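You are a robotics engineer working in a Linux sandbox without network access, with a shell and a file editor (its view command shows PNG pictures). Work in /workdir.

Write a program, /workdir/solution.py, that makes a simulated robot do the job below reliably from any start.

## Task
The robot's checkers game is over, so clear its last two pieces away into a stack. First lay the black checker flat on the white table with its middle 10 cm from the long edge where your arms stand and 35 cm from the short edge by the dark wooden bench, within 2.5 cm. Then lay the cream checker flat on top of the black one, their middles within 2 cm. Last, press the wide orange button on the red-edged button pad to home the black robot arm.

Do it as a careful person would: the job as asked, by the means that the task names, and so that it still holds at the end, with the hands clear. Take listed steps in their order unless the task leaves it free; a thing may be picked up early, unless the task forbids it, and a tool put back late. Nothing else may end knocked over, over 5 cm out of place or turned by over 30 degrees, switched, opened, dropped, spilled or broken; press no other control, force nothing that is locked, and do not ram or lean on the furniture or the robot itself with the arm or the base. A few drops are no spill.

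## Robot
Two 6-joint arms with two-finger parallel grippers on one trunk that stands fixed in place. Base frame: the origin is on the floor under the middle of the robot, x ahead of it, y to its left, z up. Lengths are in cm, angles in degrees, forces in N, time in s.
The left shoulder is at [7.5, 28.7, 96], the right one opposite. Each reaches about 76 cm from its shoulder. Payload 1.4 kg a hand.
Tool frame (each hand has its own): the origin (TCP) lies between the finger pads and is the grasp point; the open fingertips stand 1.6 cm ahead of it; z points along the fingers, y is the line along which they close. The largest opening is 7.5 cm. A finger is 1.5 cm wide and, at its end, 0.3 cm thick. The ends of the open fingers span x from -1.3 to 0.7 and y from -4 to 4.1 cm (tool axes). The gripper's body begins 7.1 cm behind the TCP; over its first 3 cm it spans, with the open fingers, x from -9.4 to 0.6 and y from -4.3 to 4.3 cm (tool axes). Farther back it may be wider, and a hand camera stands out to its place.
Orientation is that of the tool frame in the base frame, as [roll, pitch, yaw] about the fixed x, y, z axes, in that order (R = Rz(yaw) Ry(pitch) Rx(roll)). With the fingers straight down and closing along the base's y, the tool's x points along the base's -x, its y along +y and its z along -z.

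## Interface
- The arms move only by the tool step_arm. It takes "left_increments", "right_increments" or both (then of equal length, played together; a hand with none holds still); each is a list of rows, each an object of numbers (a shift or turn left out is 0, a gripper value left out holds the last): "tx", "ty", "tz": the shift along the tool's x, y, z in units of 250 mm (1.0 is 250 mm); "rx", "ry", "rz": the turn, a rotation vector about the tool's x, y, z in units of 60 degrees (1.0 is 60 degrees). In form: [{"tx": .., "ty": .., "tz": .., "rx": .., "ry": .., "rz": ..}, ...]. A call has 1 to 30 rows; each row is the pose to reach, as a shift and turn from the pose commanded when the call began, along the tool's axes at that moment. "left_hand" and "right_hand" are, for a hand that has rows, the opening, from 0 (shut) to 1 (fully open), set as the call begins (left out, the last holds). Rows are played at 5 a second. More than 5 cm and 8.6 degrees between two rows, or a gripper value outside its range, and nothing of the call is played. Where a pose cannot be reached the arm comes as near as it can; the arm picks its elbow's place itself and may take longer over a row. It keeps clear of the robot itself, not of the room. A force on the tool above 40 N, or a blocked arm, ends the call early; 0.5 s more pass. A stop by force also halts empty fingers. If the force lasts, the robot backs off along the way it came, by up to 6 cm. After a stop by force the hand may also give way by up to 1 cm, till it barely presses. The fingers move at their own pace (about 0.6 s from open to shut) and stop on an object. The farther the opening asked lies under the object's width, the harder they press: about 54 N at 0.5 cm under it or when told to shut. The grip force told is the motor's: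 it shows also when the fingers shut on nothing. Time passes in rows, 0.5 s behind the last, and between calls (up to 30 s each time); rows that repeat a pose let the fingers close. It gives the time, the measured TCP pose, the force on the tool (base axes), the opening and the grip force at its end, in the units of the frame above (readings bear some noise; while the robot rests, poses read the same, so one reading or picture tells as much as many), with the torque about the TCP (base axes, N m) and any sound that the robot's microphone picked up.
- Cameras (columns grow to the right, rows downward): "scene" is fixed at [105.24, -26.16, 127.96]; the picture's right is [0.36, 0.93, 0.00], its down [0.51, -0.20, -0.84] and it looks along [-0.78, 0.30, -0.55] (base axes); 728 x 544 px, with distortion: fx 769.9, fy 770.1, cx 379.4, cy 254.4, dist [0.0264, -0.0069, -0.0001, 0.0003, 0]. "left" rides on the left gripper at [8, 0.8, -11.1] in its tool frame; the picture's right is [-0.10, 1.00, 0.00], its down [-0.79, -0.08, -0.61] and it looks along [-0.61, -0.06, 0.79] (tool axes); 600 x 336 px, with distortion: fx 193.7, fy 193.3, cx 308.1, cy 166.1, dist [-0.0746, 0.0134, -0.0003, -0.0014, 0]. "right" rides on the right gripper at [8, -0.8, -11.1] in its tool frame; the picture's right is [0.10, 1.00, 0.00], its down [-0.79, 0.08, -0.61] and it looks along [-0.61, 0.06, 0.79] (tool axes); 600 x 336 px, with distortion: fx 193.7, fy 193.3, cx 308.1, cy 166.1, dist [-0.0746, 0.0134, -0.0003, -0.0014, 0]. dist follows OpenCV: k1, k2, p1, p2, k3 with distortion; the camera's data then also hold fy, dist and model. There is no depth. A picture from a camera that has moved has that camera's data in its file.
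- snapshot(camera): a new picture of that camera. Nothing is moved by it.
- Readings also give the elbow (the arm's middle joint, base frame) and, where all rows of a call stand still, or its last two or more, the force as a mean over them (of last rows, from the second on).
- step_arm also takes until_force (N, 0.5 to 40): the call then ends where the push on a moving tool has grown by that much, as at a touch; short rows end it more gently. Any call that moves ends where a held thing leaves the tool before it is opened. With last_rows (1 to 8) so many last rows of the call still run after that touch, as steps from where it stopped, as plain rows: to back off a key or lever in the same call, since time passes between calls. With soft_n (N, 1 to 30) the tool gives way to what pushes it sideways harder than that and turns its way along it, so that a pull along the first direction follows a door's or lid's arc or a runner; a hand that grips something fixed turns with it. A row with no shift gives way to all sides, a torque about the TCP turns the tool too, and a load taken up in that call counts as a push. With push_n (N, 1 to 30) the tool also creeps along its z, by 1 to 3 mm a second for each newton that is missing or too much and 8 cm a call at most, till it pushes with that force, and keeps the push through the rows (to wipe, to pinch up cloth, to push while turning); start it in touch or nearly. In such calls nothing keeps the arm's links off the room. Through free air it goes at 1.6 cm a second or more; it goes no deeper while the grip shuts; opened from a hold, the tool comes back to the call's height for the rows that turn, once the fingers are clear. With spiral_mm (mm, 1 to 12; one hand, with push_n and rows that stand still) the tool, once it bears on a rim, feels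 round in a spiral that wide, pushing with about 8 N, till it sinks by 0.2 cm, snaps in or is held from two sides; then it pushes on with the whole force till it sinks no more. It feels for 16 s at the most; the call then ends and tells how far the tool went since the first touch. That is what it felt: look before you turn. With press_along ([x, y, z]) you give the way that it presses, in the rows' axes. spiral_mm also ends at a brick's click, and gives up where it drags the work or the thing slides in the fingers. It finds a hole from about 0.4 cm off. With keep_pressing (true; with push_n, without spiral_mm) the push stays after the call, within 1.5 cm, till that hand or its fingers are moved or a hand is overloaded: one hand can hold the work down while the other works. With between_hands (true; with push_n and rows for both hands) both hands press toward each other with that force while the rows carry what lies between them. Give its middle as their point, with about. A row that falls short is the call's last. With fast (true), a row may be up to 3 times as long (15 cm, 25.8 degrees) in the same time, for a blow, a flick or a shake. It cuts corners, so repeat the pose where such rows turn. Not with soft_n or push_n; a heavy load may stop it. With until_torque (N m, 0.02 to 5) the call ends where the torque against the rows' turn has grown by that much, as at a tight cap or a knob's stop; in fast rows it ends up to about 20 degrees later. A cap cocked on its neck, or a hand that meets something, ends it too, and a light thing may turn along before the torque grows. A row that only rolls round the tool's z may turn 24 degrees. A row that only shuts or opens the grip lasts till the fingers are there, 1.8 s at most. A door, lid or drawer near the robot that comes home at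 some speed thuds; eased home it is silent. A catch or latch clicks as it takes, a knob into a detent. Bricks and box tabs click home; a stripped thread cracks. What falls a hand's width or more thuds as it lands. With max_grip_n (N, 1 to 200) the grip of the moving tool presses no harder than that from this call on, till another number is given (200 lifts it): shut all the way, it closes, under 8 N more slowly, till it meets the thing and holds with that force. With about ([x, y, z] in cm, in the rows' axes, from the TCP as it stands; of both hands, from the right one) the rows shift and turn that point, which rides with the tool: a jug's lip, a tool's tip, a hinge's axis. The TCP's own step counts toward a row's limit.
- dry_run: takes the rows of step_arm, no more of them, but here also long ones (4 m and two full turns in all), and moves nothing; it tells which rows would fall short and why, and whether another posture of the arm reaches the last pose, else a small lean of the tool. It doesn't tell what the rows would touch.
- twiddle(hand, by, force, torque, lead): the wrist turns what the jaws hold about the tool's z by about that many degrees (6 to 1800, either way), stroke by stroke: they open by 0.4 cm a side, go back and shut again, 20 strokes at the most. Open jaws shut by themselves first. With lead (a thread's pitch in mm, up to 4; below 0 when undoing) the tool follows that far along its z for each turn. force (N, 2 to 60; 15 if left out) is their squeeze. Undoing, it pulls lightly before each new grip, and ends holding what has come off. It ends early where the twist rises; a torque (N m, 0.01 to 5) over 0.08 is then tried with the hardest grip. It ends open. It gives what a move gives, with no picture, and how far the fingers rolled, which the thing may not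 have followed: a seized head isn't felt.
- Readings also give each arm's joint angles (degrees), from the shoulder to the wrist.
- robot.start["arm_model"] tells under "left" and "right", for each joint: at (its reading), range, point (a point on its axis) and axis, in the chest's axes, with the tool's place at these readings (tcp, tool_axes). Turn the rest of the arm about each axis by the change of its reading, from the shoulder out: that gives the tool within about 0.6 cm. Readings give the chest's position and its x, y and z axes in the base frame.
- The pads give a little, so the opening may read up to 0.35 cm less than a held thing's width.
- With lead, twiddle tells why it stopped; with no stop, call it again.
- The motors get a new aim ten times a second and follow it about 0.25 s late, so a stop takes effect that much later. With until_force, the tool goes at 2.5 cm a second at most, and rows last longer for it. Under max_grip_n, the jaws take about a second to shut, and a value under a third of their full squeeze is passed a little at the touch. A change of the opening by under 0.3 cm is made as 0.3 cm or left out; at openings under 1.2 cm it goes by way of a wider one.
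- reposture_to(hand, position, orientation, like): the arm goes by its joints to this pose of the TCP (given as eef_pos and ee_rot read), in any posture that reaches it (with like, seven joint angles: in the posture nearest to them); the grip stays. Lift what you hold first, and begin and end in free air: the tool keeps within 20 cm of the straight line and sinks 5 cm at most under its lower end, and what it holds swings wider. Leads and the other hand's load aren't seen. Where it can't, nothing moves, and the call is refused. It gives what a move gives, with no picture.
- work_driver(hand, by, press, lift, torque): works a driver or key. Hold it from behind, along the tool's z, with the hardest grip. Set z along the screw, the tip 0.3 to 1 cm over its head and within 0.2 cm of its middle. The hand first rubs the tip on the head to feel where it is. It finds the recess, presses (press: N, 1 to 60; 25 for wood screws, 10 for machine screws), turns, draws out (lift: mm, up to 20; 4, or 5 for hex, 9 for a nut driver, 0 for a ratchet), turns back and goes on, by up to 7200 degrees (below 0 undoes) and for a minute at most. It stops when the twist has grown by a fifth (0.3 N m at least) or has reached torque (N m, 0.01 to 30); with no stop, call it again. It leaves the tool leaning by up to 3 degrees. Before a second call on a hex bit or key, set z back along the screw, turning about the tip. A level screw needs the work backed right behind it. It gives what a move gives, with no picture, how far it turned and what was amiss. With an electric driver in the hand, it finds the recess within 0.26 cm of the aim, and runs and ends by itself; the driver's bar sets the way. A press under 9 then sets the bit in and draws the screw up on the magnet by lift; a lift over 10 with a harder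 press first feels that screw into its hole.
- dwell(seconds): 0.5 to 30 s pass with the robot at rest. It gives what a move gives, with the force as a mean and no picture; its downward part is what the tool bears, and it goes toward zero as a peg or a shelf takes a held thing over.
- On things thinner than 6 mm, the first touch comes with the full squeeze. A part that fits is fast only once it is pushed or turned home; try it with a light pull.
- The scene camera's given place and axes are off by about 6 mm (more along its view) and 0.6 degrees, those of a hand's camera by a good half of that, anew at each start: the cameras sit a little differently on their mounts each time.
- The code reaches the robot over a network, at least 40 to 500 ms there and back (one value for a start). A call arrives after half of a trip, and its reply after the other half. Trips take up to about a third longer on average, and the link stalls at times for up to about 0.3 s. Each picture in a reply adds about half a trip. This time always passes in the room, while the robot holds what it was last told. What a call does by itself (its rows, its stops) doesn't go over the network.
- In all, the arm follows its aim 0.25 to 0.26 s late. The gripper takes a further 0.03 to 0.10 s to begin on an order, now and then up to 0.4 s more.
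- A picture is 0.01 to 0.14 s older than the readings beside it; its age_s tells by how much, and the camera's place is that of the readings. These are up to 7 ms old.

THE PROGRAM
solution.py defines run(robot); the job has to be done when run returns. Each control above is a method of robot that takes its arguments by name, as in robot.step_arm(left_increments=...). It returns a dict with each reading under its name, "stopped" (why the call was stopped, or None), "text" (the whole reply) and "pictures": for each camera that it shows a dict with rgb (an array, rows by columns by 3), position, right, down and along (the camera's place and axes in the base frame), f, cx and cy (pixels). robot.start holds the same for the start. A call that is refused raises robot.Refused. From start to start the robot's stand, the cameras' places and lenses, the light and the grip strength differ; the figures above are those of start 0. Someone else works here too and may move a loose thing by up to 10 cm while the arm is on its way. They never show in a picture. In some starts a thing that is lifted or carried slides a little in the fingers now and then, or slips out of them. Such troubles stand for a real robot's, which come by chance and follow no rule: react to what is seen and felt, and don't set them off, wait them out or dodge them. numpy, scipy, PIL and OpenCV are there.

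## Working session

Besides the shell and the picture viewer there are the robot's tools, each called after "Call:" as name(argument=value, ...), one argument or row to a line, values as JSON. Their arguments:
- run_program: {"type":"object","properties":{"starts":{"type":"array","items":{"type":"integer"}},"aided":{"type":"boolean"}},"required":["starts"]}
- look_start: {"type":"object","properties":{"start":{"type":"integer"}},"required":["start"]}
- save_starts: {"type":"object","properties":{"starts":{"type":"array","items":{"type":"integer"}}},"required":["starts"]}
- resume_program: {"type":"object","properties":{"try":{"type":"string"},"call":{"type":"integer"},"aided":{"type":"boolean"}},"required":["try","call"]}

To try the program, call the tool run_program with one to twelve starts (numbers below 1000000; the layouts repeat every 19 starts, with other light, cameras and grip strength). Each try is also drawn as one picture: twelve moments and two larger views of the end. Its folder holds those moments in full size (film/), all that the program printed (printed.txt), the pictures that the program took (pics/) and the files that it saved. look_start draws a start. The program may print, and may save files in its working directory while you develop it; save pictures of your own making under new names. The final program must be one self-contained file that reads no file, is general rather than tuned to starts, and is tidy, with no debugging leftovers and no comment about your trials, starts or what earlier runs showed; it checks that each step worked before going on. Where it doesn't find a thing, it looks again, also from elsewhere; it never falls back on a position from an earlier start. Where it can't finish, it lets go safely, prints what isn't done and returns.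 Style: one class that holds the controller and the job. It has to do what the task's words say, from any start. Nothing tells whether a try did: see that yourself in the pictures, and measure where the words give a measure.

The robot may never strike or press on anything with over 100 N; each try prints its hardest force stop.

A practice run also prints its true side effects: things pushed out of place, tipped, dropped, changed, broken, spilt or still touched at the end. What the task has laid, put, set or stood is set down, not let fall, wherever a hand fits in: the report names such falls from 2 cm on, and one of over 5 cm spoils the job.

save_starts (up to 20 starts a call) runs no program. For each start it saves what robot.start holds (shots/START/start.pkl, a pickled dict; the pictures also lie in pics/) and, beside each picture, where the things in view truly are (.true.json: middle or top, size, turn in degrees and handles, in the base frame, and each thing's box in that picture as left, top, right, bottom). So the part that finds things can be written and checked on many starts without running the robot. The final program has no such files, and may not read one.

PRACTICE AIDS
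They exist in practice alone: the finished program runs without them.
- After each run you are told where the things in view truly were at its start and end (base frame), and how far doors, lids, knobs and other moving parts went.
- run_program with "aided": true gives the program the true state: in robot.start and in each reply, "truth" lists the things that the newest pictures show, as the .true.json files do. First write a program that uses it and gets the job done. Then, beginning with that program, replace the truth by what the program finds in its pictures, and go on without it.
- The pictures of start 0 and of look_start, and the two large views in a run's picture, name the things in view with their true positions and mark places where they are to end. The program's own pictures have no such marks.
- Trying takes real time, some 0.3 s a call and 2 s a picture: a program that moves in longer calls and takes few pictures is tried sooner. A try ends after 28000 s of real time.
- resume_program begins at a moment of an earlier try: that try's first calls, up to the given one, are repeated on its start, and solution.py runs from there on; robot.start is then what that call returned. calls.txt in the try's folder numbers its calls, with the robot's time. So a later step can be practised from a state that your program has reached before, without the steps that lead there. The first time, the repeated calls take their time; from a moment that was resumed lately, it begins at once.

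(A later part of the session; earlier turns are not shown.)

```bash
        if np.linalg.norm(self.tip(hand) - place) > 4:
            self.travel(hand, [(place, tool(0, 10))], 3)

    def base(self, hand):
        return self.chest + np.multiply(self.models[hand]["point"][0], [1, 1, 0])

    def bearing(self, hand, place):
        x, y, _ = place - self.base(hand)
        return np.degrees(np.arctan2(y, x))

    def tilt_for(self, hand, place, heading=None, least=15):
        """The least tilt at which the fingertips reach place with the elbow still bent; infinite if none does."""
        place = place - self.eyes[hand].shift
        heading = self.bearing(hand, place) if heading is None else heading
        for tilt in range(least, STEEPEST_TILT + 1):
            wrist = place + tool(heading, tilt) @ (WRIST - TIP)
            shoulder = self.base(hand) + turn(self.bearing(hand, wrist)) @ [2, 0, 0]
            if np.linalg.norm(wrist - shoulder) < 48 + 0.18 * max(tilt - 36, 0):
                return tilt
        return np.inf

    # Seeing

    def picture(self, camera):
        """A new picture, posed as well as is known, with the robot's own parts masked; and its pivot."""
        view, eye = make_view(self.robot.snapshot(camera=camera)["pictures"][camera]), self.eyes[camera]
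        pivot, axes = self.reading(camera) if camera in SIDE else (view.place, np.eye(3))
        view = moved(moved(view, shift=axes @ eye.mount), eye.twist, pivot, eye.shift)
        for hand in [camera] if camera in SIDE else SIDE:
            tcp, axes = self.true_pose(hand)
            hide_fingers(view, tcp, axes, self.width(hand))
            if camera == "scene":
                forearm = np.r_[[tcp + axes @ WRIST], [self.now[hand + "_elbow"]]][:, None] + box(*[(-4, 4)] * 3)
                hide(view, tcp + box((-10, 10), (-6, 6), (-24, -7)) @ axes.T)
                hide(view, forearm.reshape(-1, 3))
        return view, pivot + eye.shift

    def look(self, camera):
        """A new picture that is fitted to the board; the fit also corrects the pose of the camera's hand."""
        (view, pivot), eye = self.picture(camera), self.eyes[camera]
        if self.board is None:
            self.board = find_board(view, self.chest + [60, 0, 0], self.chest[2] - np.array([26, 20, 14]), 40)
            if self.board is None:
                return view
        if camera == "scene" and eye.fitted:
            self.follow_board(view, 0.1)
            return view
        angles, reach = ((-1.5, 0, 1.5), 1.2) if eye.fitted else ((-6, -3, 0, 3, 6), 3.2)
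        for fit in sorted(register(view, self.board, pivot, angles, reach), key=lambda fit: -fit.quality):
            twist = fit.axes @ view.axes.T
            shift = fit.place + twist @ (pivot - view.place) - pivot
            if np.linalg.norm(shift) < 1.4 * reach:
                eye.twist, eye.shift, eye.fitted = twist @ eye.twist, eye.shift + shift, True
                return fit
            break
        if eye.fitted and self.follow_board(view, 1.5):
            return align(view, self.board) or view
        return view

    def follow_board(self, view, least):
        """Take the board's new place if the view shows it shifted by more than least; tells whether it did."""
        board = find_board(view, self.board.centre, [self.board.centre[2]], 12)
        if board is None or abs(board.centre[2] - self.board.centre[2]) > 1:
            return False
        board.centre[2] = self.board.centre[2]
        corners = box((-BOARD_HALF, BOARD_HALF), (-BOARD_HALF, BOARD_HALF), [0]) @ board.axes.T + board.centre
        if np.abs(board_distance(self.board, corners) - BOARD_HALF).max() < least:
            return False
        self.board = board
        return True

    def look_over(self, hand, place):
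        """Look down on place with the hand's camera."""
        heading = self.bearing(hand, place)
        stand = np.r_[place[:2], self.board.centre[2] + 9] - turn(heading) @ [4, 0, 0]
        while self.tilt_for(hand, stand) > 35:
            stand -= turn(heading) @ [1, 0, 0]
        self.park(self.other(hand))
        self.travel(hand, [(stand, tool(heading, self.tilt_for(hand, stand)))])
        return self.look(hand)

    def views(self, hand, near):
        """Pictures of the ground around near, first as the robot stands, then from other places."""
        yield self.look("scene")
        yield self.look(hand)
        for offset in ([0, 0, 0], [0, 9, 0], [0, -9, 0], [9, 0, 0], [-6, 0, 0], [8, 18, 0], [8, -14, 0]):
            yield self.look_over(hand, near + offset)
        yield self.look("scene")

    @staticmethod
    def other(hand):
        return "right" if hand == "left" else "left"

    def prepare(self, hand):
        """Find how the hand's camera sits, by its fingertips before the bare table, and fit it to the board."""
        self.park(self.other(hand))
        brightest = 0
        for sideways in (24, 30, 16, 36):
            place = self.board.centre + [-9, sideways * SIDE[hand], 13]
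            self.travel(hand, [(place, tool(0, 36))], opening=WIDE_OPEN)
            view, _ = self.picture(hand)
            view.grey = brightest = np.maximum(brightest, view.grey)
            mount = find_mount(view, *self.true_pose(hand), self.width(hand))
            if mount is not None:
                self.eyes[hand].mount += mount
                break
        for view in self.overviews(hand):
            if self.eyes[hand].fitted:
                return view
        raise RuntimeError(f"the {hand} hand's camera does not see the board")

    def overviews(self, hand):
        for back, sideways, height in ((21, 29, 16), (21, 36, 20), (17, 16, 14), (24, 44, 22)):
            self.travel(hand, [(self.board.centre + [-back, sideways * SIDE[hand], height], tool(0, 20))])
            yield self.look(hand)

    def find_goal(self, view):
        """Measure the black checker's place off the table's edges; tells whether the view showed both."""
        start = self.board.centre + [0, BOARD_HALF + 7, -BOARD_HEIGHT]
        long_edge, short_edge = find_edge(view, start, 180), find_edge(view, start, 90)
        if not long_edge or not short_edge or abs(long_edge[1] @ short_edge[1]) > 0.06:
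            return False
        normals = [long_edge[1], short_edge[1], UP]
        levels = [long_edge[0] @ normals[0] - FROM_LONG_EDGE, short_edge[0] @ normals[1] - FROM_SHORT_EDGE,
                  start[2] + THICKNESS / 2]
        self.goal = np.linalg.solve(normals, levels)
        return True

    def survey(self):
        """Find the board and the goal."""
        self.park("right")
        self.look("scene")
        for sideways in (0, -14, 14):
            if self.board is None:
                self.travel("left", [(self.base("left") + [34, sideways - 14, -2], tool(0, 20))])
                self.look("left")
        if self.board is None:
            raise RuntimeError("the board is not to be seen")
        if not self.find_goal(self.prepare("left")) and not any(map(self.find_goal, self.overviews("left"))):
            raise RuntimeError("the table's edges are not to be seen")

    def spot(self, view, colour, reach):
        """Where the view shows a checker within reach of its last place, or None."""
        near = self.places.get(colour, self.board.centre)
        if colour == "cream" and "black" in self.places:
            black = self.places["black"]
            place = find_checker(view, self.board, colour, black, 2, black[2] + THICKNESS)
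            if place is not None and apart(place, black) < 1.5:
                return place
        return find_checker(view, self.board, colour, near, reach)

    def take_stock(self, hand):
        """Find both checkers afresh."""
        found, peeps = set(), False
        for count, view in enumerate(self.views(hand, self.places.get("black", self.board.centre))):
            for colour, reach in product(("black", "cream"), (3, 18 if count < 3 else 32)):
                place = None if colour in found else self.spot(view, colour, reach)
                if place is not None:
                    self.places[colour] = place
                    found.add(colour)
            if "cream" in found and "black" in self.places and self.on_black():
                peeps = peeps or shows_black(view, self.places["black"])
            if len(found) == 2 or peeps and count > 0:
                return
        raise RuntimeError("a checker is not to be seen")

    def on_black(self):
        return apart(self.places["cream"], self.places["black"]) < 1.5

    # Handling the checkers

    def intrusion(self, colour, aim, axes):
        """How deep the open fingers at aim would reach into the board or the other checker."""
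        finger = np.array([[0, 0, 0], [0, 0.5, 0], [-1.2, 0.5, 0], [0.3, 0.9, -1.5], [-1.7, 0.9, -1.5]])
        finger = finger + [0, GRASP_OPEN / 2, 0]
        points = aim + np.r_[finger, finger * [1, -1, 1]] @ axes.T
        rim = np.abs(board_distance(self.board, points) - (4 * SQUARE + BOARD_HALF) / 2) < 0.7
        ground = floor_under(self.board, points) + RIM_HEIGHT * rim
        other = self.places["cream" if colour == "black" else "black"]
        ground = np.where(apart(points, other) < RADIUS + 0.3, other[2] + THICKNESS / 2, ground)
        return np.max(ground - points[:, 2])

    def plan_grasp(self, hand, colour, target):
        """Heading, tilt and fingertip place for taking a checker so that it can be laid flat at target."""
        place, grasps = self.places[colour], []
        for swing in (0, -15, 15, -30, 30, -45, 45, -60, 60, -75, 75):
            heading = self.bearing(hand, place) + swing
            tilt = max(self.tilt_for(hand, place, heading), self.tilt_for(hand, target))
            if tilt <= STEEPEST_TILT:
                ahead = np.interp(tilt, [12, 43], [-0.25, 0.19])
                aim = place + turn(heading) @ [ahead, 0, TIP_AT_TOUCH - THICKNESS / 2]
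                cost = max(self.intrusion(colour, aim, tool(heading, tilt)), RIM_HEIGHT) + abs(swing) / 1000
                grasps.append((cost, heading, tilt, aim))
        return min(grasps, key=lambda grasp: grasp[0])[1:] if grasps else None

    def still_there(self, hand, colour, within):
        """Look whether a checker lies where it was thought, and note where it is."""
        view, before = self.look(hand), self.places[colour]
        place = self.spot(view, colour, 2)
        if place is None:
            return False
        self.places[colour] = place
        return np.linalg.norm(place - before) < within

    def holds(self, hand):
        return 1.6 < self.width(hand) < 2.5

    def pick(self, hand, colour, target, deeper):
        """Take a checker by its sides and lift it a little; tells whether the hand has it."""
        heading, tilt, aim = self.plan_grasp(hand, colour, target)
        axes, offset = tool(heading, tilt), aim - self.places[colour] - deeper * UP
        hover = np.r_[aim[:2], self.board.centre[2] + 6] - turn(heading) @ [2, 0, 0]
        if not (self.travel(hand, [(hover, axes)], opening=GRASP_OPEN) and self.still_there(hand, colour, 1)):
            return False
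        aim = self.places[colour] + offset
        above = [(aim + 3.5 * UP, axes), (aim + 1.4 * UP, axes)]
        if not (self.travel(hand, above, 1.2) and self.still_there(hand, colour, 0.7)):
            return False
        aim = self.places[colour] + offset
        for again in (False, True):
            if again:
                self.nudge(hand, self.tip(hand) + UP)
            self.lower(hand, aim)
            self.look(hand)
            if np.all(np.abs((self.tip(hand) - aim) @ turn(heading)) < [0.3, 0.55, 0.38]):
                break
        else:
            return False
        self.rest(hand, 8, opening=0, max_grip_n=20)
        if self.holds(hand):
            grip = (self.tip(hand) - self.places[colour]) @ turn(heading) * [1, 0, 1]
            self.held = SimpleNamespace(hand=hand, colour=colour, tilt=tilt, grip=grip)
            self.travel(hand, [(np.r_[aim[:2], max(aim[2], self.board.centre[2]) + 2.2], axes)], 0.8)
        return self.check_hold(hand)

    def check_hold(self, hand):
        """Whether the hand still has its checker; if not, that is to be looked for below the fingers."""
        if self.held and not self.holds(hand):
            self.places[self.held.colour], self.held = lying_at(self.board, self.tip(hand)), None
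        return self.held is not None

    def carry(self, hand, target):
        """Take the held checker over target, low above the board; tells whether the hand still has it."""
        heading = self.bearing(hand, target)
        place = np.r_[(target + turn(heading) @ self.held.grip)[:2], self.board.centre[2] + 1.8]
        arrived = self.travel(hand, [(place, tool(heading, self.held.tilt))], 1.2)
        if self.check_hold(hand) and not arrived:
            raise RuntimeError("the way is blocked: " + str(self.now["stopped"]))
        return self.held is not None

    def set_down(self, hand, target):
        """Lower the held checker onto target and let go of it there."""
        heading = self.bearing(hand, target)
        aim = target + turn(heading) @ self.held.grip
        self.travel(hand, [(aim + 1.4 * UP, tool(heading, self.held.tilt))], 1.2)
        if self.check_hold(hand):
            self.lower(hand, aim)
        if self.check_hold(hand):
            self.places[self.held.colour], self.held = target, None
            self.rest(hand, 3, opening=GRASP_OPEN)

    def aside(self):
        """A free spot near the goal where the cream checker can wait."""
        spots = lying_at(self.board, self.goal + box((-4, 0, 4), (-6, 6), [0]))
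        room = np.minimum(apart(spots, self.places["black"]), board_distance(self.board, spots) - BOARD_HALF + 3)
        return spots[room.argmax()]

    def route(self, colour, target):
        """The hand that takes a checker, and how far toward target it can bring it."""
        place = self.places[colour]
        for share, hand in product((1, 0.8, 0.6, 0.4), SIDE):
            stop = target if share == 1 else lying_at(self.board, place + share * (target - place))
            on_rim = abs(board_distance(self.board, stop) - BOARD_HALF) < 3
            crowded = min(apart(stop, lying) for lying in self.places.values()) < 3.5
            if (share == 1 or not on_rim and not crowded) and self.plan_grasp(hand, colour, stop):
                return hand, stop
        raise RuntimeError(f"the {colour} checker is out of reach")

    def bring(self, colour, target, deeper):
        """One try at laying a checker at target; gives the hand that made it."""
        hand, stop = self.route(colour, target)
        if not self.eyes[hand].fitted:
            self.prepare(hand)
        self.park(self.other(hand))
        if self.pick(hand, colour, stop, deeper) and self.carry(hand, stop):
            if apart(stop, self.places["black"]) > 1 or colour == "black":
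                self.look(hand)
            elif self.still_there(hand, "black", 1):
                stop = self.places["black"] + THICKNESS * UP
            else:
                stop = self.aside()
                self.carry(hand, stop)
            if self.held:
                self.set_down(hand, stop)
        if self.width(hand) < GRASP_OPEN - 0.3:
            self.rest(hand, 3, opening=GRASP_OPEN)
        self.withdraw(hand)
        return hand

    def stack(self):
        """Look and make the next move till the black checker lies at the goal with the cream one on it."""
        hand, tries = "left", {"black": 0, "cream": 0}
        while True:
            self.take_stock(hand)
            black, cream = self.places["black"], self.places["cream"]
            self.done = int(apart(black, self.goal) < GOAL_TOLERANCE)
            if self.done and apart(cream, black) < STACK_TOLERANCE:
                self.done = 2
                return
            if self.done:
                colour, target = "cream", black + THICKNESS * UP
            elif self.on_black() or apart(cream, self.goal) < 3.5:
                colour, target = "cream", self.aside()
            else:
                colour, target = "black", self.goal
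            if tries[colour] == 8:
                raise RuntimeError(f"the {colour} checker could not be laid")
            hand = self.bring(colour, target, (0, 0, 0.12, 0.24)[tries[colour] % 4])
            tries[colour] += 1

    # Pressing the button

    def find_home(self, hand):
        near = self.board.centre + [-6, -BOARD_HALF - 6, BUTTON_HEIGHT - BOARD_HEIGHT - 0.25]
        for view in self.views(hand, near):
            button = find_button(view, near, 35)
            if button is not None:
                return button
        raise RuntimeError("the home button is not to be seen")

    def press(self, hand, button):
        """One try at pressing the button with the shut fingers; tells whether it clicked."""
        heading, tilt = self.bearing(hand, button), self.tilt_for(hand, button, least=24)
        if tilt > STEEPEST_TILT:
            raise RuntimeError("the home button is out of reach")
        for height, stride in ((6, 2.5), (2, 1.2)):
            if not self.travel(hand, [(button + height * UP, tool(heading, tilt))], stride, opening=0):
                return False
            before, button = button, find_button(self.look(hand), button, 6)
            if button is None or apart(button, before) > 1.5:
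                return False
        top = button + turn(heading) @ [-0.2, 0, 0.25 + TIP_AT_TOUCH]
        for depth in (-0.7, -0.2, 0.2, 0.5, 0.8, 1.1, 1.4):
            pressing = self.nudge(hand, top - depth * UP)
            if "click" in str(self.now.get("heard")):
                self.nudge(hand, top - (depth + 0.25) * UP)
                return True
            if not pressing:
                break
        return False

    def press_home(self, hand):
        if not self.eyes[hand].fitted:
            self.prepare(hand)
        self.park(self.other(hand))
        for _ in range(4):
            clicked = self.press(hand, self.find_home(hand))
            self.withdraw(hand)
            if clicked:
                self.park(hand)
                return
        raise RuntimeError("the home button did not click")

    # The job

    def stands(self):
        """Whether a fresh look shows the stack at the goal."""
        self.take_stock("left")
        black, cream = self.places["black"], self.places["cream"]
        return apart(black, self.goal) < GOAL_TOLERANCE + 0.5 and apart(cream, black) < STACK_TOLERANCE + 0.2

    def let_go(self):
        """Lay down what is held right where it is, and take the hands away."""
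        if self.held:
            hand = self.held.hand
            self.set_down(hand, lying_at(self.board, self.tip(hand)))
        for hand in SIDE:
            if self.board and self.tip(hand)[2] < self.board.centre[2] + 4:
                self.withdraw(hand)
            self.park(hand)

    def run(self):
        try:
            self.survey()
            for _ in range(3):
                self.stack()
                self.press_home("right")
                if self.stands():
                    self.done = 3
                    break
                self.done = 0
        except (RuntimeError, self.robot.Refused) as trouble:
            print("Stopped:", trouble)
        try:
            self.let_go()
        except self.robot.Refused as trouble:
            print("The hands could not be taken away:", trouble)
        print("Not done: " + "; ".join(self.to_do[self.done:]) if self.done < 3 else "The job is done.")


def run(robot):
    CheckerStacker(robot).run()
E
cat > work/devtail.py <<'E'


# ---- development harness ----
import pickle, traceback, sys
np.set_printoptions(precision=2, suppress=True, linewidth=220)
OUT = open('out.txt', 'w')
def say(*a): print(*a, file=OUT, flush=True)
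class Proxy:
    def __init__(s, robot):
        s.r = robot; s.start = robot.start; s.Refused = robot.Refused; s.log = [('start', robot.start)]; s.truth = None; s.n = 0
    def tag(s):
        f = sys._getframe(2); names = []
        while f: names.append(f.f_code.co_name); f = f.f_back
        return '<'.join([n for n in names if n in vars(CheckerStacker) and n not in ('play', 'picture', 'run', 'look')][:3])
    def step_arm(s, **k):
        r = s.r.step_arm(**k); s.n += 1; s.log.append((s.tag(), r))
        if r['stopped']: say('STOP', r['stopped'])
        if r.get('heard'): say('HEARD', r['heard'])
        return r
    def snapshot(s, **k):
        r = s.r.snapshot(**k); s.n += 1; r['tag'] = s.tag(); s.log.append(('snap', r)); s.truth = r.get('truth'); return r
class Dev(CheckerStacker):
    def rel(s, p): return p - s.board.centre
    def true(s):
        t = s.robot.truth or []
        b = [x for x in t if x['name'] == 'checkers board']
        if b: s.tb = np.r_[b[0]['centre'][:2], 75.8] + turn(b[0]['yaw']) @ [6.3, 0, 0]
        return ' '.join(f"{np.array(x['centre']) - s.tb}t{x['tilt']}" for x in t if x['name'] == 'checker')
    def look(s, c):
        old = s.board
        v = super().look(c); e = s.eyes[c]
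        s.robot.log[-1][1]['posed'] = (v.place, v.axes, s.board and (s.board.centre.copy(), s.board.axes), v.free.astype(bool))
        say(f'  [{s.robot.n}] look', c, getattr(v, 'quality', '-'), e.shift, rotvec(e.twist), s.true(), ('BOARD', s.board.centre, rotvec(s.board.axes)[2]) if s.board is not old else '')
        return v
    def prepare(s, h):
        v = super().prepare(h); say('MOUNT', h, s.eyes[h].mount); return v
    def survey(s):
        super().survey(); say('GOAL', s.rel(s.goal))
    def take_stock(s, h):
        super().take_stock(h); say('STOCK', {k: s.rel(p) for k, p in s.places.items()})
    def still_there(s, h, c, w):
        r = super().still_there(h, c, w); say('  there', r, s.rel(s.places[c])); return r
    def plan_grasp(s, h, c, t):
        r = super().plan_grasp(h, c, t); s.plan = r; return r
    def pick(s, h, c, t, d):
        p = s.plan_grasp(h, c, t); say('PICK', h, c, round(p[0] - s.bearing(h, s.places[c])), p[1], d)
        r = super().pick(h, c, t, d); say('PICKED' if r else 'MISSED', s.width(h), s.held and s.held.grip, s.rel(s.tip(h))); return r
    def nudge(s, h, t, boost=1.):
        r = super().nudge(h, t, boost); say('   nudge', s.rel(t)[2].round(2), (s.tip(h) - t) @ turn(s.bearing(h, t)), s.now[h + '_force'][2]); return r
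    def rest(s, h, rows=1, **k):
        r = super().rest(h, rows, **k); say('   rest', s.rel(s.tip(h)), s.width(h), s.now[h + '_gripper_force']); return r
    def carry(s, h, t):
        r = super().carry(h, t); say('CARRIED' if r else 'SLIPPED', s.width(h), s.rel(s.tip(h))); return r
    def press(s, h, b):
        r = super().press(h, b); say('PRESSED' if r else 'NOCLICK', s.rel(b)); return r
def run(robot):
    p = Proxy(robot)
    try: JOB(p)
    finally: pickle.dump(p.log, open('log.pkl', 'wb'))
def JOB(p): Dev(p).run()
E
cat > work/mk.sh <<'E'
cd /workdir; cat work/main.py work/devtail.py $1 > solution.py; python -c "import ast;ast.parse(open('solution.py').read())"
E
bash work/mk.sh
cd work; cat > t16.py <<'E'
import pickle,glob,time,sys
from main import *
np.set_printoptions(precision=2,suppress=True)
files=sorted(glob.glob('../shots/*/start.pkl'))
for f in files:
    S=pickle.load(open(f,'rb')); import json
    T=json.load(open(f.replace('start.pkl','pics/000_scene.true.json')))
    T=T if isinstance(T,list) else T['things']
    R=SimpleNamespace(start=S,snapshot=lambda camera:S); x=CheckerStacker(R); t=time.time(); v=x.look('scene')
    b=[q for q in T if q['name']=='checkers board'][0]['centre']; c=np.array([b[0]+6.3,b[1],75.8])
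    out=[x.spot(v,k,18) for k in('black','cream')]
    bt=find_button(v,x.board.centre+[-6,-18.5,1.05],35)
    print(f.split('/')[2],getattr(v,'quality',None),x.board.centre-c,rotvec(x.board.axes)[2].round(1),*[None if o is None else (o-x.board.centre)@x.board.axes-w for o,w in zip(out+[bt],([-6.9,4.2,.28],[-9.7,9.7,.28],[-9.5,-20.5,1.05]))],'%.1fs'%(time.time()-t))
E
python t16.py
```

```text
0 262 [-0.36  0.48 -0.66] -0.1 [ 0.01 -0.04 -0.  ] [ 0.06 -0.04 -0.  ] [-0.08 -0.01 -0.  ] 3.1s
1 378 [ 1.78 -0.41 -1.15] -0.5 [ 0.02 -0.05 -0.  ] [-0.01 -0.04 -0.  ] [-0.11  0.01 -0.  ] 2.9s
10 378 [0.65 0.23 0.11] -0.6 [ 0.02 -0.02 -0.  ] [ 0.1   0.03 -0.  ] [ 0.  0. -0.] 2.8s
11 228 [-0.36 -0.14 -1.09] -0.2 [ 0.01 -0.01 -0.  ] [ 0.    0.06 -0.  ] [-0.04 -0.13 -0.  ] 2.4s
12 260 [ 1.05 -0.04  0.65] -0.4 [-0. -0. -0.] [ 0.04 -0.11 -0.  ] [-0.04 -0.08 -0.  ] 2.5s
13 361 [-0.37 -1.58  0.03] 0.4 [ 0.01 -0.02 -0.  ] [ 0.02 -0.01 -0.  ] [-0.05 -0.13 -0.  ] 2.9s
14 246 [-0.47 -0.76  0.36] 0.5 [ 0.02 -0.01 -0.  ] [-0.01  0.01 -0.  ] [-0.08 -0.12 -0.  ] 2.7s
15 258 [-1.49  0.3   0.4 ] 0.3 [ 0.   -0.04 -0.  ] [ 0.04  0.02 -0.  ] [-0.2  -0.05 -0.  ] 2.8s
16 252 [ 0.34 -0.05  0.48] 0.1 [ 0.03 -0.01 -0.  ] [-0.03 -0.05 -0.  ] [-0.15 -0.08 -0.  ] 2.7s
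17 382 [ 0.08 -0.55  0.15] -0.4 [-0.01  0.   -0.  ] [ 0.09  0.02 -0.  ] [ 0.05  0.03 -0.  ] 3.0s
18 251 [-0.01  0.17  0.03] 0.2 [ 0.03 -0.01 -0.  ] [ 0.06  0.   -0.  ] [-0.07 -0.17 -0.  ] 2.7s
2 273 [-0.2  -0.22 -0.65] -0.1 [ 0.01 -0.   -0.  ] [-0.03 -0.05 -0.  ] [-0.06 -0.12 -0.  ] 2.7s
3 281 [-0.86  0.04 -0.9 ] -0.5 [ 0.02 -0.01 -0.  ] [-0.01  0.04 -0.  ] [-0.12 -0.09 -0.  ] 2.7s
4 380 [-0.08 -0.42  0.55] 0.2 [-0.01 -0.01 -0.  ] [-0.06  0.   -0.  ] [-0.17 -0.07 -0.  ] 3.0s
5 272 [-1.11  1.21 -0.48] -0.5 [-0.01 -0.02 -0.  ] [ 0.03  0.08 -0.  ] [-0.1  -0.09 -0.  ] 2.7s
6 289 [-0.37 -0.04  0.51] -0.4 [-0.   -0.04 -0.  ] [ 0.05 -0.02 -0.  ] [-0.05 -0.07 -0.  ] 2.8s
7 212 [ 0.69 -1.3  -0.66] 0.2 [ 0.04 -0.04 -0.  ] [ 0.07  0.01 -0.  ] [-0.08 -0.06 -0.  ] 2.7s
8 371 [-0.35 -0.69 -0.75] 0.4 [ 0.01  0.02 -0.  ] [ 0.05 -0.04 -0.  ] [-0.04 -0.14 -0.  ] 3.1s
9 258 [-0.49  0.74 -0.89] -0.2 [ 0.05 -0.06 -0.  ] [ 0.04 -0.07 -0.  ] [-0.02 -0.04 -0.  ] 2.7s
```

Call:
run_program(
  starts=[24,25,27,30],
  aided=true,
)

```text
start 24: the program ran to its end; ended at 125 s after 74 calls; force stops 0; side effects: none; picture: runs/010_start24/film.png
truly, at the start (base frame, cm): checker middle [60.1, 3.2, 76.1], turned 0.0 degrees; checker middle [57.3, 8.7, 76.1], turned 0.0 degrees; home button middle [57.5, -21.5, 76.8], slid to -0.0 (shut 0.0, open 0.2); checkers board middle [60.7, -1.0, 75.0], turned 0.0 degrees; shoulder minus button middle [60.6, -19.9, 76.8], slid to -0.0 (shut 0.0, open 0.2); elbow minus button middle [60.6, -23.1, 76.8], slid to -0.0 (shut 0.0, open 0.2); down button middle [60.6, -26.3, 76.8], slid to -0.0 (shut 0.0, open 0.2); shoulder plus button middle [63.3, -19.9, 76.8], slid to -0.0 (shut 0.0, open 0.2); go button middle [60.6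, -29.9, 76.8], slid to -0.0 (shut 0.0, open 0.2); elbow plus button middle [63.3, -23.1, 76.8], slid to -0.0 (shut 0.0, open 0.2); up button middle [63.3, -26.3, 76.8], slid to -0.0 (shut 0.0, open 0.2); button pad middle [65.5, -25.0, 75.3], turned -90.0 degrees; save button middle [63.3, -29.9, 76.8], slid to -0.0 (shut 0.0, open 0.2); checkers board folding half middle [73.4, -1.0, 75.4], turned to 0.0 degrees (shut 180.0, open 0.0)
truly, at the end (base frame, cm): checker middle [59.9, 20.4, 74.3], turned 17.0 degrees; checker middle [59.9, 20.4, 74.8], turned 12.0 degrees; home button middle [57.5, -21.5, 76.8], slid to -0.0 (shut 0.0, open 0.2); go button middle [60.6, -29.9, 76.8], slid to -0.0 (shut 0.0, open 0.2); down button middle [60.6, -26.3, 76.8], slid to -0.0 (shut 0.0, open 0.2); elbow minus button middle [60.6, -23.1, 76.8], slid to -0.0 (shut 0.0, open 0.2); save button middle [63.3, -29.9, 76.8], slid to -0.0 (shut 0.0, open 0.2); shoulder minus button middle [60.6, -19.9, 76.8], slid to -0.0 (shut 0.0, open 0.2); up button middle [63.3, -26.3, 76.8], slid to -0.0 (shut 0.0, open 0.2); game clock rocker middle [60.5, -53.7, 80.0], turned to -5.0 degrees (shut -5.0, open 5.0); button pad middle [65.5, -25.0, 75.3], turned -90.0 degrees; elbow plus button middle [63.3, -23.1, 76.8], slid to -0.0 (shut 0.0, open 0.2); shoulder plus button middle [63.3, -19.9, 76.8], slid to -0.0 (shut 0.0, open 0.2); button pad power switch middle [67.3, -30.6, 77.0], slid to 1.2 (shut 0.0, open 1.2); game clock middle [63.4, -54.1, 76.6], turned 82.0 degrees; game clock power switch middle [67.7, -48.2, 76.2], slid to 1.2 (shut 0.0, open 1.2)
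truly, parts that move: home button slides from 0 (shut) to 2 (open) mm: -0 at the start, -0 to 2.5 on the way, -0 at the end; shoulder minus button slides from 0 (shut) to 2 (open) mm: -0 at the start, -0 to -0 on the way, -0 at the end; elbow minus button slides from 0 (shut) to 2 (open) mm: -0 at the start, -0 to -0 on the way, -0 at the end; down button slides from 0 (shut) to 2 (open) mm: -0 at the start, -0 to -0 on the way, -0 at the end; shoulder plus button slides from 0 (shut) to 2 (open) mm: -0 at the start, -0 to -0 on the way, -0 at the end; go button slides from 0 (shut) to 2 (open) mm: -0 at the start, -0 to -0 on the way, -0 at the end; elbow plus button slides from 0 (shut) to 2 (open) mm: -0 at the start, -0 to -0 on the way, -0 at the end; up button slides from 0 (shut) to 2 (open) mm: -0 at the start, -0 to -0 on the way, -0 at the end
The job is done.

start 25: the program ran to its end; ended at 105 s after 69 calls; force stops 0; side effects: none; picture: runs/010_start25/film.png
truly, at the start (base frame, cm): checker middle [60.1, 8.2, 76.1], turned 0.0 degrees; white table top [90.3, -4.0, 74.0], turned 0.0 degrees; checker middle [57.3, 13.7, 76.1], turned 0.0 degrees; home button middle [57.5, -16.5, 76.8], slid to -0.0 (shut 0.0, open 0.2); shoulder minus button middle [60.6, -14.9, 76.8], slid to -0.0 (shut 0.0, open 0.2); elbow minus button middle [60.6, -18.1, 76.8], slid to -0.0 (shut 0.0, open 0.2); down button middle [60.6, -21.3, 76.8], slid to -0.0 (shut 0.0, open 0.2); checkers board middle [60.7, 4.0, 75.0], turned 0.0 degrees; shoulder plus button middle [63.3, -14.9, 76.8], slid to -0.0 (shut 0.0, open 0.2); go button middle [60.6, -24.9, 76.8], slid to -0.0 (shut 0.0, open 0.2); elbow plus button middle [63.3, -18.1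, 76.8], slid to -0.0 (shut 0.0, open 0.2); up button middle [63.3, -21.3, 76.8], slid to -0.0 (shut 0.0, open 0.2); button pad middle [65.5, -20.0, 75.3], turned -90.0 degrees; save button middle [63.3, -24.9, 76.8], slid to -0.0 (shut 0.0, open 0.2); button pad power switch middle [67.3, -25.6, 77.0], slid to 1.2 (shut 0.0, open 1.2)
truly, at the end (base frame, cm): checker middle [59.9, 25.0, 74.3], turned 18.0 degrees; white table top [90.3, -4.0, 74.0], turned 0.0 degrees; checker middle [59.6, 25.0, 74.8], turned 13.0 degrees; home button middle [57.5, -16.5, 76.8], slid to -0.0 (shut 0.0, open 0.2); game clock rocker middle [60.5, -48.7, 80.0], turned to -5.0 degrees (shut -5.0, open 5.0); go button middle [60.6, -24.9, 76.8], slid to -0.0 (shut 0.0, open 0.2); down button middle [60.6, -21.3, 76.8], slid to -0.0 (shut 0.0, open 0.2); save button middle [63.3, -24.9, 76.8], slid to -0.0 (shut 0.0, open 0.2); elbow minus button middle [60.6, -18.1, 76.8], slid to -0.0 (shut 0.0, open 0.2); game clock middle [63.4, -49.1, 76.6], turned 82.0 degrees; up button middle [63.3, -21.3, 76.8], slid to -0.0 (shut 0.0, open 0.2); shoulder minus button middle [60.6, -14.9, 76.8], slid to -0.0 (shut 0.0, open 0.2); button pad middle [65.5, -20.0, 75.3], turned -90.0 degrees; elbow plus button middle [63.3, -18.1, 76.8], slid to -0.0 (shut 0.0, open 0.2); button pad power switch middle [67.3, -25.6, 77.0], slid to 1.2 (shut 0.0, open 1.2); shoulder plus button middle [63.3, -14.9, 76.8], slid to -0.0 (shut 0.0, open 0.2)
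truly, parts that move: home button slides from 0 (shut) to 2 (open) mm: -0 at the start, -0 to 2.5 on the way, -0 at the end; shoulder minus button slides from 0 (shut) to 2 (open) mm: -0 at the start, -0 to -0 on the way, -0 at the end; elbow minus button slides from 0 (shut) to 2 (open) mm: -0 at the start, -0 to -0 on the way, -0 at the end; down button slides from 0 (shut) to 2 (open) mm: -0 at the start, -0 to -0 on the way, -0 at the end; shoulder plus button slides from 0 (shut) to 2 (open) mm: -0 at the start, -0 to -0 on the way, -0 at the end; go button slides from 0 (shut) to 2 (open) mm: -0 at the start, -0 to -0 on the way, -0 at the end; elbow plus button slides from 0 (shut) to 2 (open) mm: -0 at the start, -0 to -0 on the way, -0 at the end; up button slides from 0 (shut) to 2 (open) mm: -0 at the start, -0 to -0 on the way, -0 at the end
The job is done.

start 27: the program ran to its end; ended at 105 s after 69 calls; force stops 0; side effects: none; picture: runs/010_start27/film.png
truly, at the start (base frame, cm): checker middle [60.1, -6.8, 76.1], turned 0.0 degrees; checker middle [57.3, -1.3, 76.1], turned 0.0 degrees; home button middle [57.5, -31.5, 76.8], slid to -0.0 (shut 0.0, open 0.2); shoulder minus button middle [60.6, -29.9, 76.8], slid to -0.0 (shut 0.0, open 0.2); checkers board middle [60.7, -11.0, 75.0], turned 0.0 degrees; elbow minus button middle [60.6, -33.1, 76.8], slid to -0.0 (shut 0.0, open 0.2); shoulder plus button middle [63.3, -29.9, 76.8], slid to -0.0 (shut 0.0, open 0.2); down button middle [60.6, -36.3, 76.8], slid to -0.0 (shut 0.0, open 0.2); elbow plus button middle [63.3, -33.1, 76.8], slid to -0.0 (shut 0.0, open 0.2); go button middle [60.6, -39.9, 76.8], slid to -0.0 (shut 0.0, open 0.2); button pad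 middle [65.5, -35.0, 75.3], turned -90.0 degrees; up button middle [63.3, -36.3, 76.8], slid to -0.0 (shut 0.0, open 0.2); save button middle [63.3, -39.9, 76.8], slid to -0.0 (shut 0.0, open 0.2); button pad power switch middle [67.3, -40.6, 77.0], slid to 1.2 (shut 0.0, open 1.2); checkers board folding half middle [73.4, -11.0, 75.4], turned to 0.0 degrees (shut 180.0, open 0.0)
truly, at the end (base frame, cm): checker middle [59.7, 9.7, 74.3], turned 14.0 degrees; white table top [90.3, -19.0, 74.0], turned 0.0 degrees; checker middle [59.5, 9.7, 74.8], turned 12.0 degrees; home button middle [57.5, -31.5, 76.8], slid to -0.0 (shut 0.0, open 0.2); elbow minus button middle [60.6, -33.1, 76.8], slid to -0.0 (shut 0.0, open 0.2); down button middle [60.6, -36.3, 76.8], slid to -0.0 (shut 0.0, open 0.2); shoulder minus button middle [60.6, -29.9, 76.8], slid to -0.0 (shut 0.0, open 0.2); go button middle [60.6, -39.9, 76.8], slid to -0.0 (shut 0.0, open 0.2); elbow plus button middle [63.3, -33.1, 76.8], slid to -0.0 (shut 0.0, open 0.2); up button middle [63.3, -36.3, 76.8], slid to -0.0 (shut 0.0, open 0.2); shoulder plus button middle [63.3, -29.9, 76.8], slid to -0.0 (shut 0.0, open 0.2); save button middle [63.3, -39.9, 76.8], slid to -0.0 (shut 0.0, open 0.2); button pad middle [65.5, -35.0, 75.3], turned -90.0 degrees; button pad power switch middle [67.3, -40.6, 77.0], slid to 1.2 (shut 0.0, open 1.2); checkers board middle [60.5, -11.1, 75.0], turned 1.0 degrees; game clock rocker middle [60.5, -63.7, 80.0], turned to -5.0 degrees (shut -5.0, open 5.0)
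truly, parts that move: home button slides from 0 (shut) to 2 (open) mm: -0 at the start, -0 to 2.5 on the way, -0 at the end; shoulder minus button slides from 0 (shut) to 2 (open) mm: -0 at the start, -0 to -0 on the way, -0 at the end; elbow minus button slides from 0 (shut) to 2 (open) mm: -0 at the start, -0 to -0 on the way, -0 at the end; shoulder plus button slides from 0 (shut) to 2 (open) mm: -0 at the start, -0 to -0 on the way, -0 at the end; down button slides from 0 (shut) to 2 (open) mm: -0 at the start, -0 to -0 on the way, -0 at the end; elbow plus button slides from 0 (shut) to 2 (open) mm: -0 at the start, -0 to -0 on the way, -0 at the end; go button slides from 0 (shut) to 2 (open) mm: -0 at the start, -0 to -0 on the way, -0 at the end; up button slides from 0 (shut) to 2 (open) mm: -0 at the start, -0 to -0 on the way, -0 at the end
The job is done.

start 30: the program ran to its end; ended at 95 s after 72 calls; force stops 0; side effects: none; picture: runs/010_start30/film.png
truly, at the start (base frame, cm): checker middle [50.1, 13.2, 76.1], turned 0.0 degrees; white table top [80.3, 1.0, 74.0], turned 0.0 degrees; checker middle [47.3, 18.7, 76.1], turned 0.0 degrees; home button middle [47.5, -11.5, 76.8], slid to -0.0 (shut 0.0, open 0.2); checkers board middle [50.7, 9.0, 75.0], turned 0.0 degrees; shoulder minus button middle [50.6, -9.9, 76.8], slid to -0.0 (shut 0.0, open 0.2); elbow minus button middle [50.6, -13.1, 76.8], slid to -0.0 (shut 0.0, open 0.2); down button middle [50.6, -16.3, 76.8], slid to -0.0 (shut 0.0, open 0.2); shoulder plus button middle [53.3, -9.9, 76.8], slid to -0.0 (shut 0.0, open 0.2); elbow plus button middle [53.3, -13.1, 76.8], slid to -0.0 (shut 0.0, open 0.2); go button middle [50.6, -19.9, 76.8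], slid to -0.0 (shut 0.0, open 0.2); up button middle [53.3, -16.3, 76.8], slid to -0.0 (shut 0.0, open 0.2); button pad middle [55.5, -15.0, 75.3], turned -90.0 degrees; save button middle [53.3, -19.9, 76.8], slid to -0.0 (shut 0.0, open 0.2); checkers board folding half middle [63.4, 9.0, 75.4], turned to 0.0 degrees (shut 180.0, open 0.0); button pad power switch middle [57.3, -20.6, 77.0], slid to 1.2 (shut 0.0, open 1.2)
truly, at the end (base frame, cm): checker middle [50.4, 30.4, 74.3], turned 22.0 degrees; white table top [80.3, 1.0, 74.0], turned 0.0 degrees; checker middle [50.5, 30.6, 74.8], turned 15.0 degrees; home button middle [47.5, -11.5, 76.8], slid to -0.0 (shut 0.0, open 0.2); game clock rocker middle [50.5, -43.7, 80.0], turned to -5.0 degrees (shut -5.0, open 5.0); game clock middle [53.4, -44.1, 76.6], turned 82.0 degrees; go button middle [50.6, -19.9, 76.8], slid to -0.0 (shut 0.0, open 0.2); save button middle [53.3, -19.9, 76.8], slid to -0.0 (shut 0.0, open 0.2); down button middle [50.6, -16.3, 76.8], slid to -0.0 (shut 0.0, open 0.2); up button middle [53.3, -16.3, 76.8], slid to -0.0 (shut 0.0, open 0.2); game clock time button middle [57.1, -44.0, 76.0], slid to -0.0 (shut 0.0, open 0.2); elbow minus button middle [50.6, -13.1, 76.8], slid to -0.0 (shut 0.0, open 0.2); button pad power switch middle [57.3, -20.6, 77.0], slid to 1.2 (shut 0.0, open 1.2); game clock reset button middle [56.7, -47.1, 76.0], slid to -0.0 (shut 0.0, open 0.2); button pad middle [55.5, -15.0, 75.3], turned -90.0 degrees; elbow plus button middle [53.3, -13.1, 76.8], slid to -0.0 (shut 0.0, open 0.2)
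truly, parts that move: home button slides from 0 (shut) to 2 (open) mm: -0 at the start, -0 to 2.5 on the way, -0 at the end; shoulder minus button slides from 0 (shut) to 2 (open) mm: -0 at the start, -0 to -0 on the way, -0 at the end; elbow minus button slides from 0 (shut) to 2 (open) mm: -0 at the start, -0 to -0 on the way, -0 at the end; down button slides from 0 (shut) to 2 (open) mm: -0 at the start, -0 to -0 on the way, -0 at the end; shoulder plus button slides from 0 (shut) to 2 (open) mm: -0 at the start, -0 to -0 on the way, -0 at the end; elbow plus button slides from 0 (shut) to 2 (open) mm: -0 at the start, -0 to -0 on the way, -0 at the end; go button slides from 0 (shut) to 2 (open) mm: -0 at the start, -0 to -0 on the way, -0 at the end; up button slides from 0 (shut) to 2 (open) mm: -0 at the start, -0 to -0 on the way, -0 at the end
The job is done.
```

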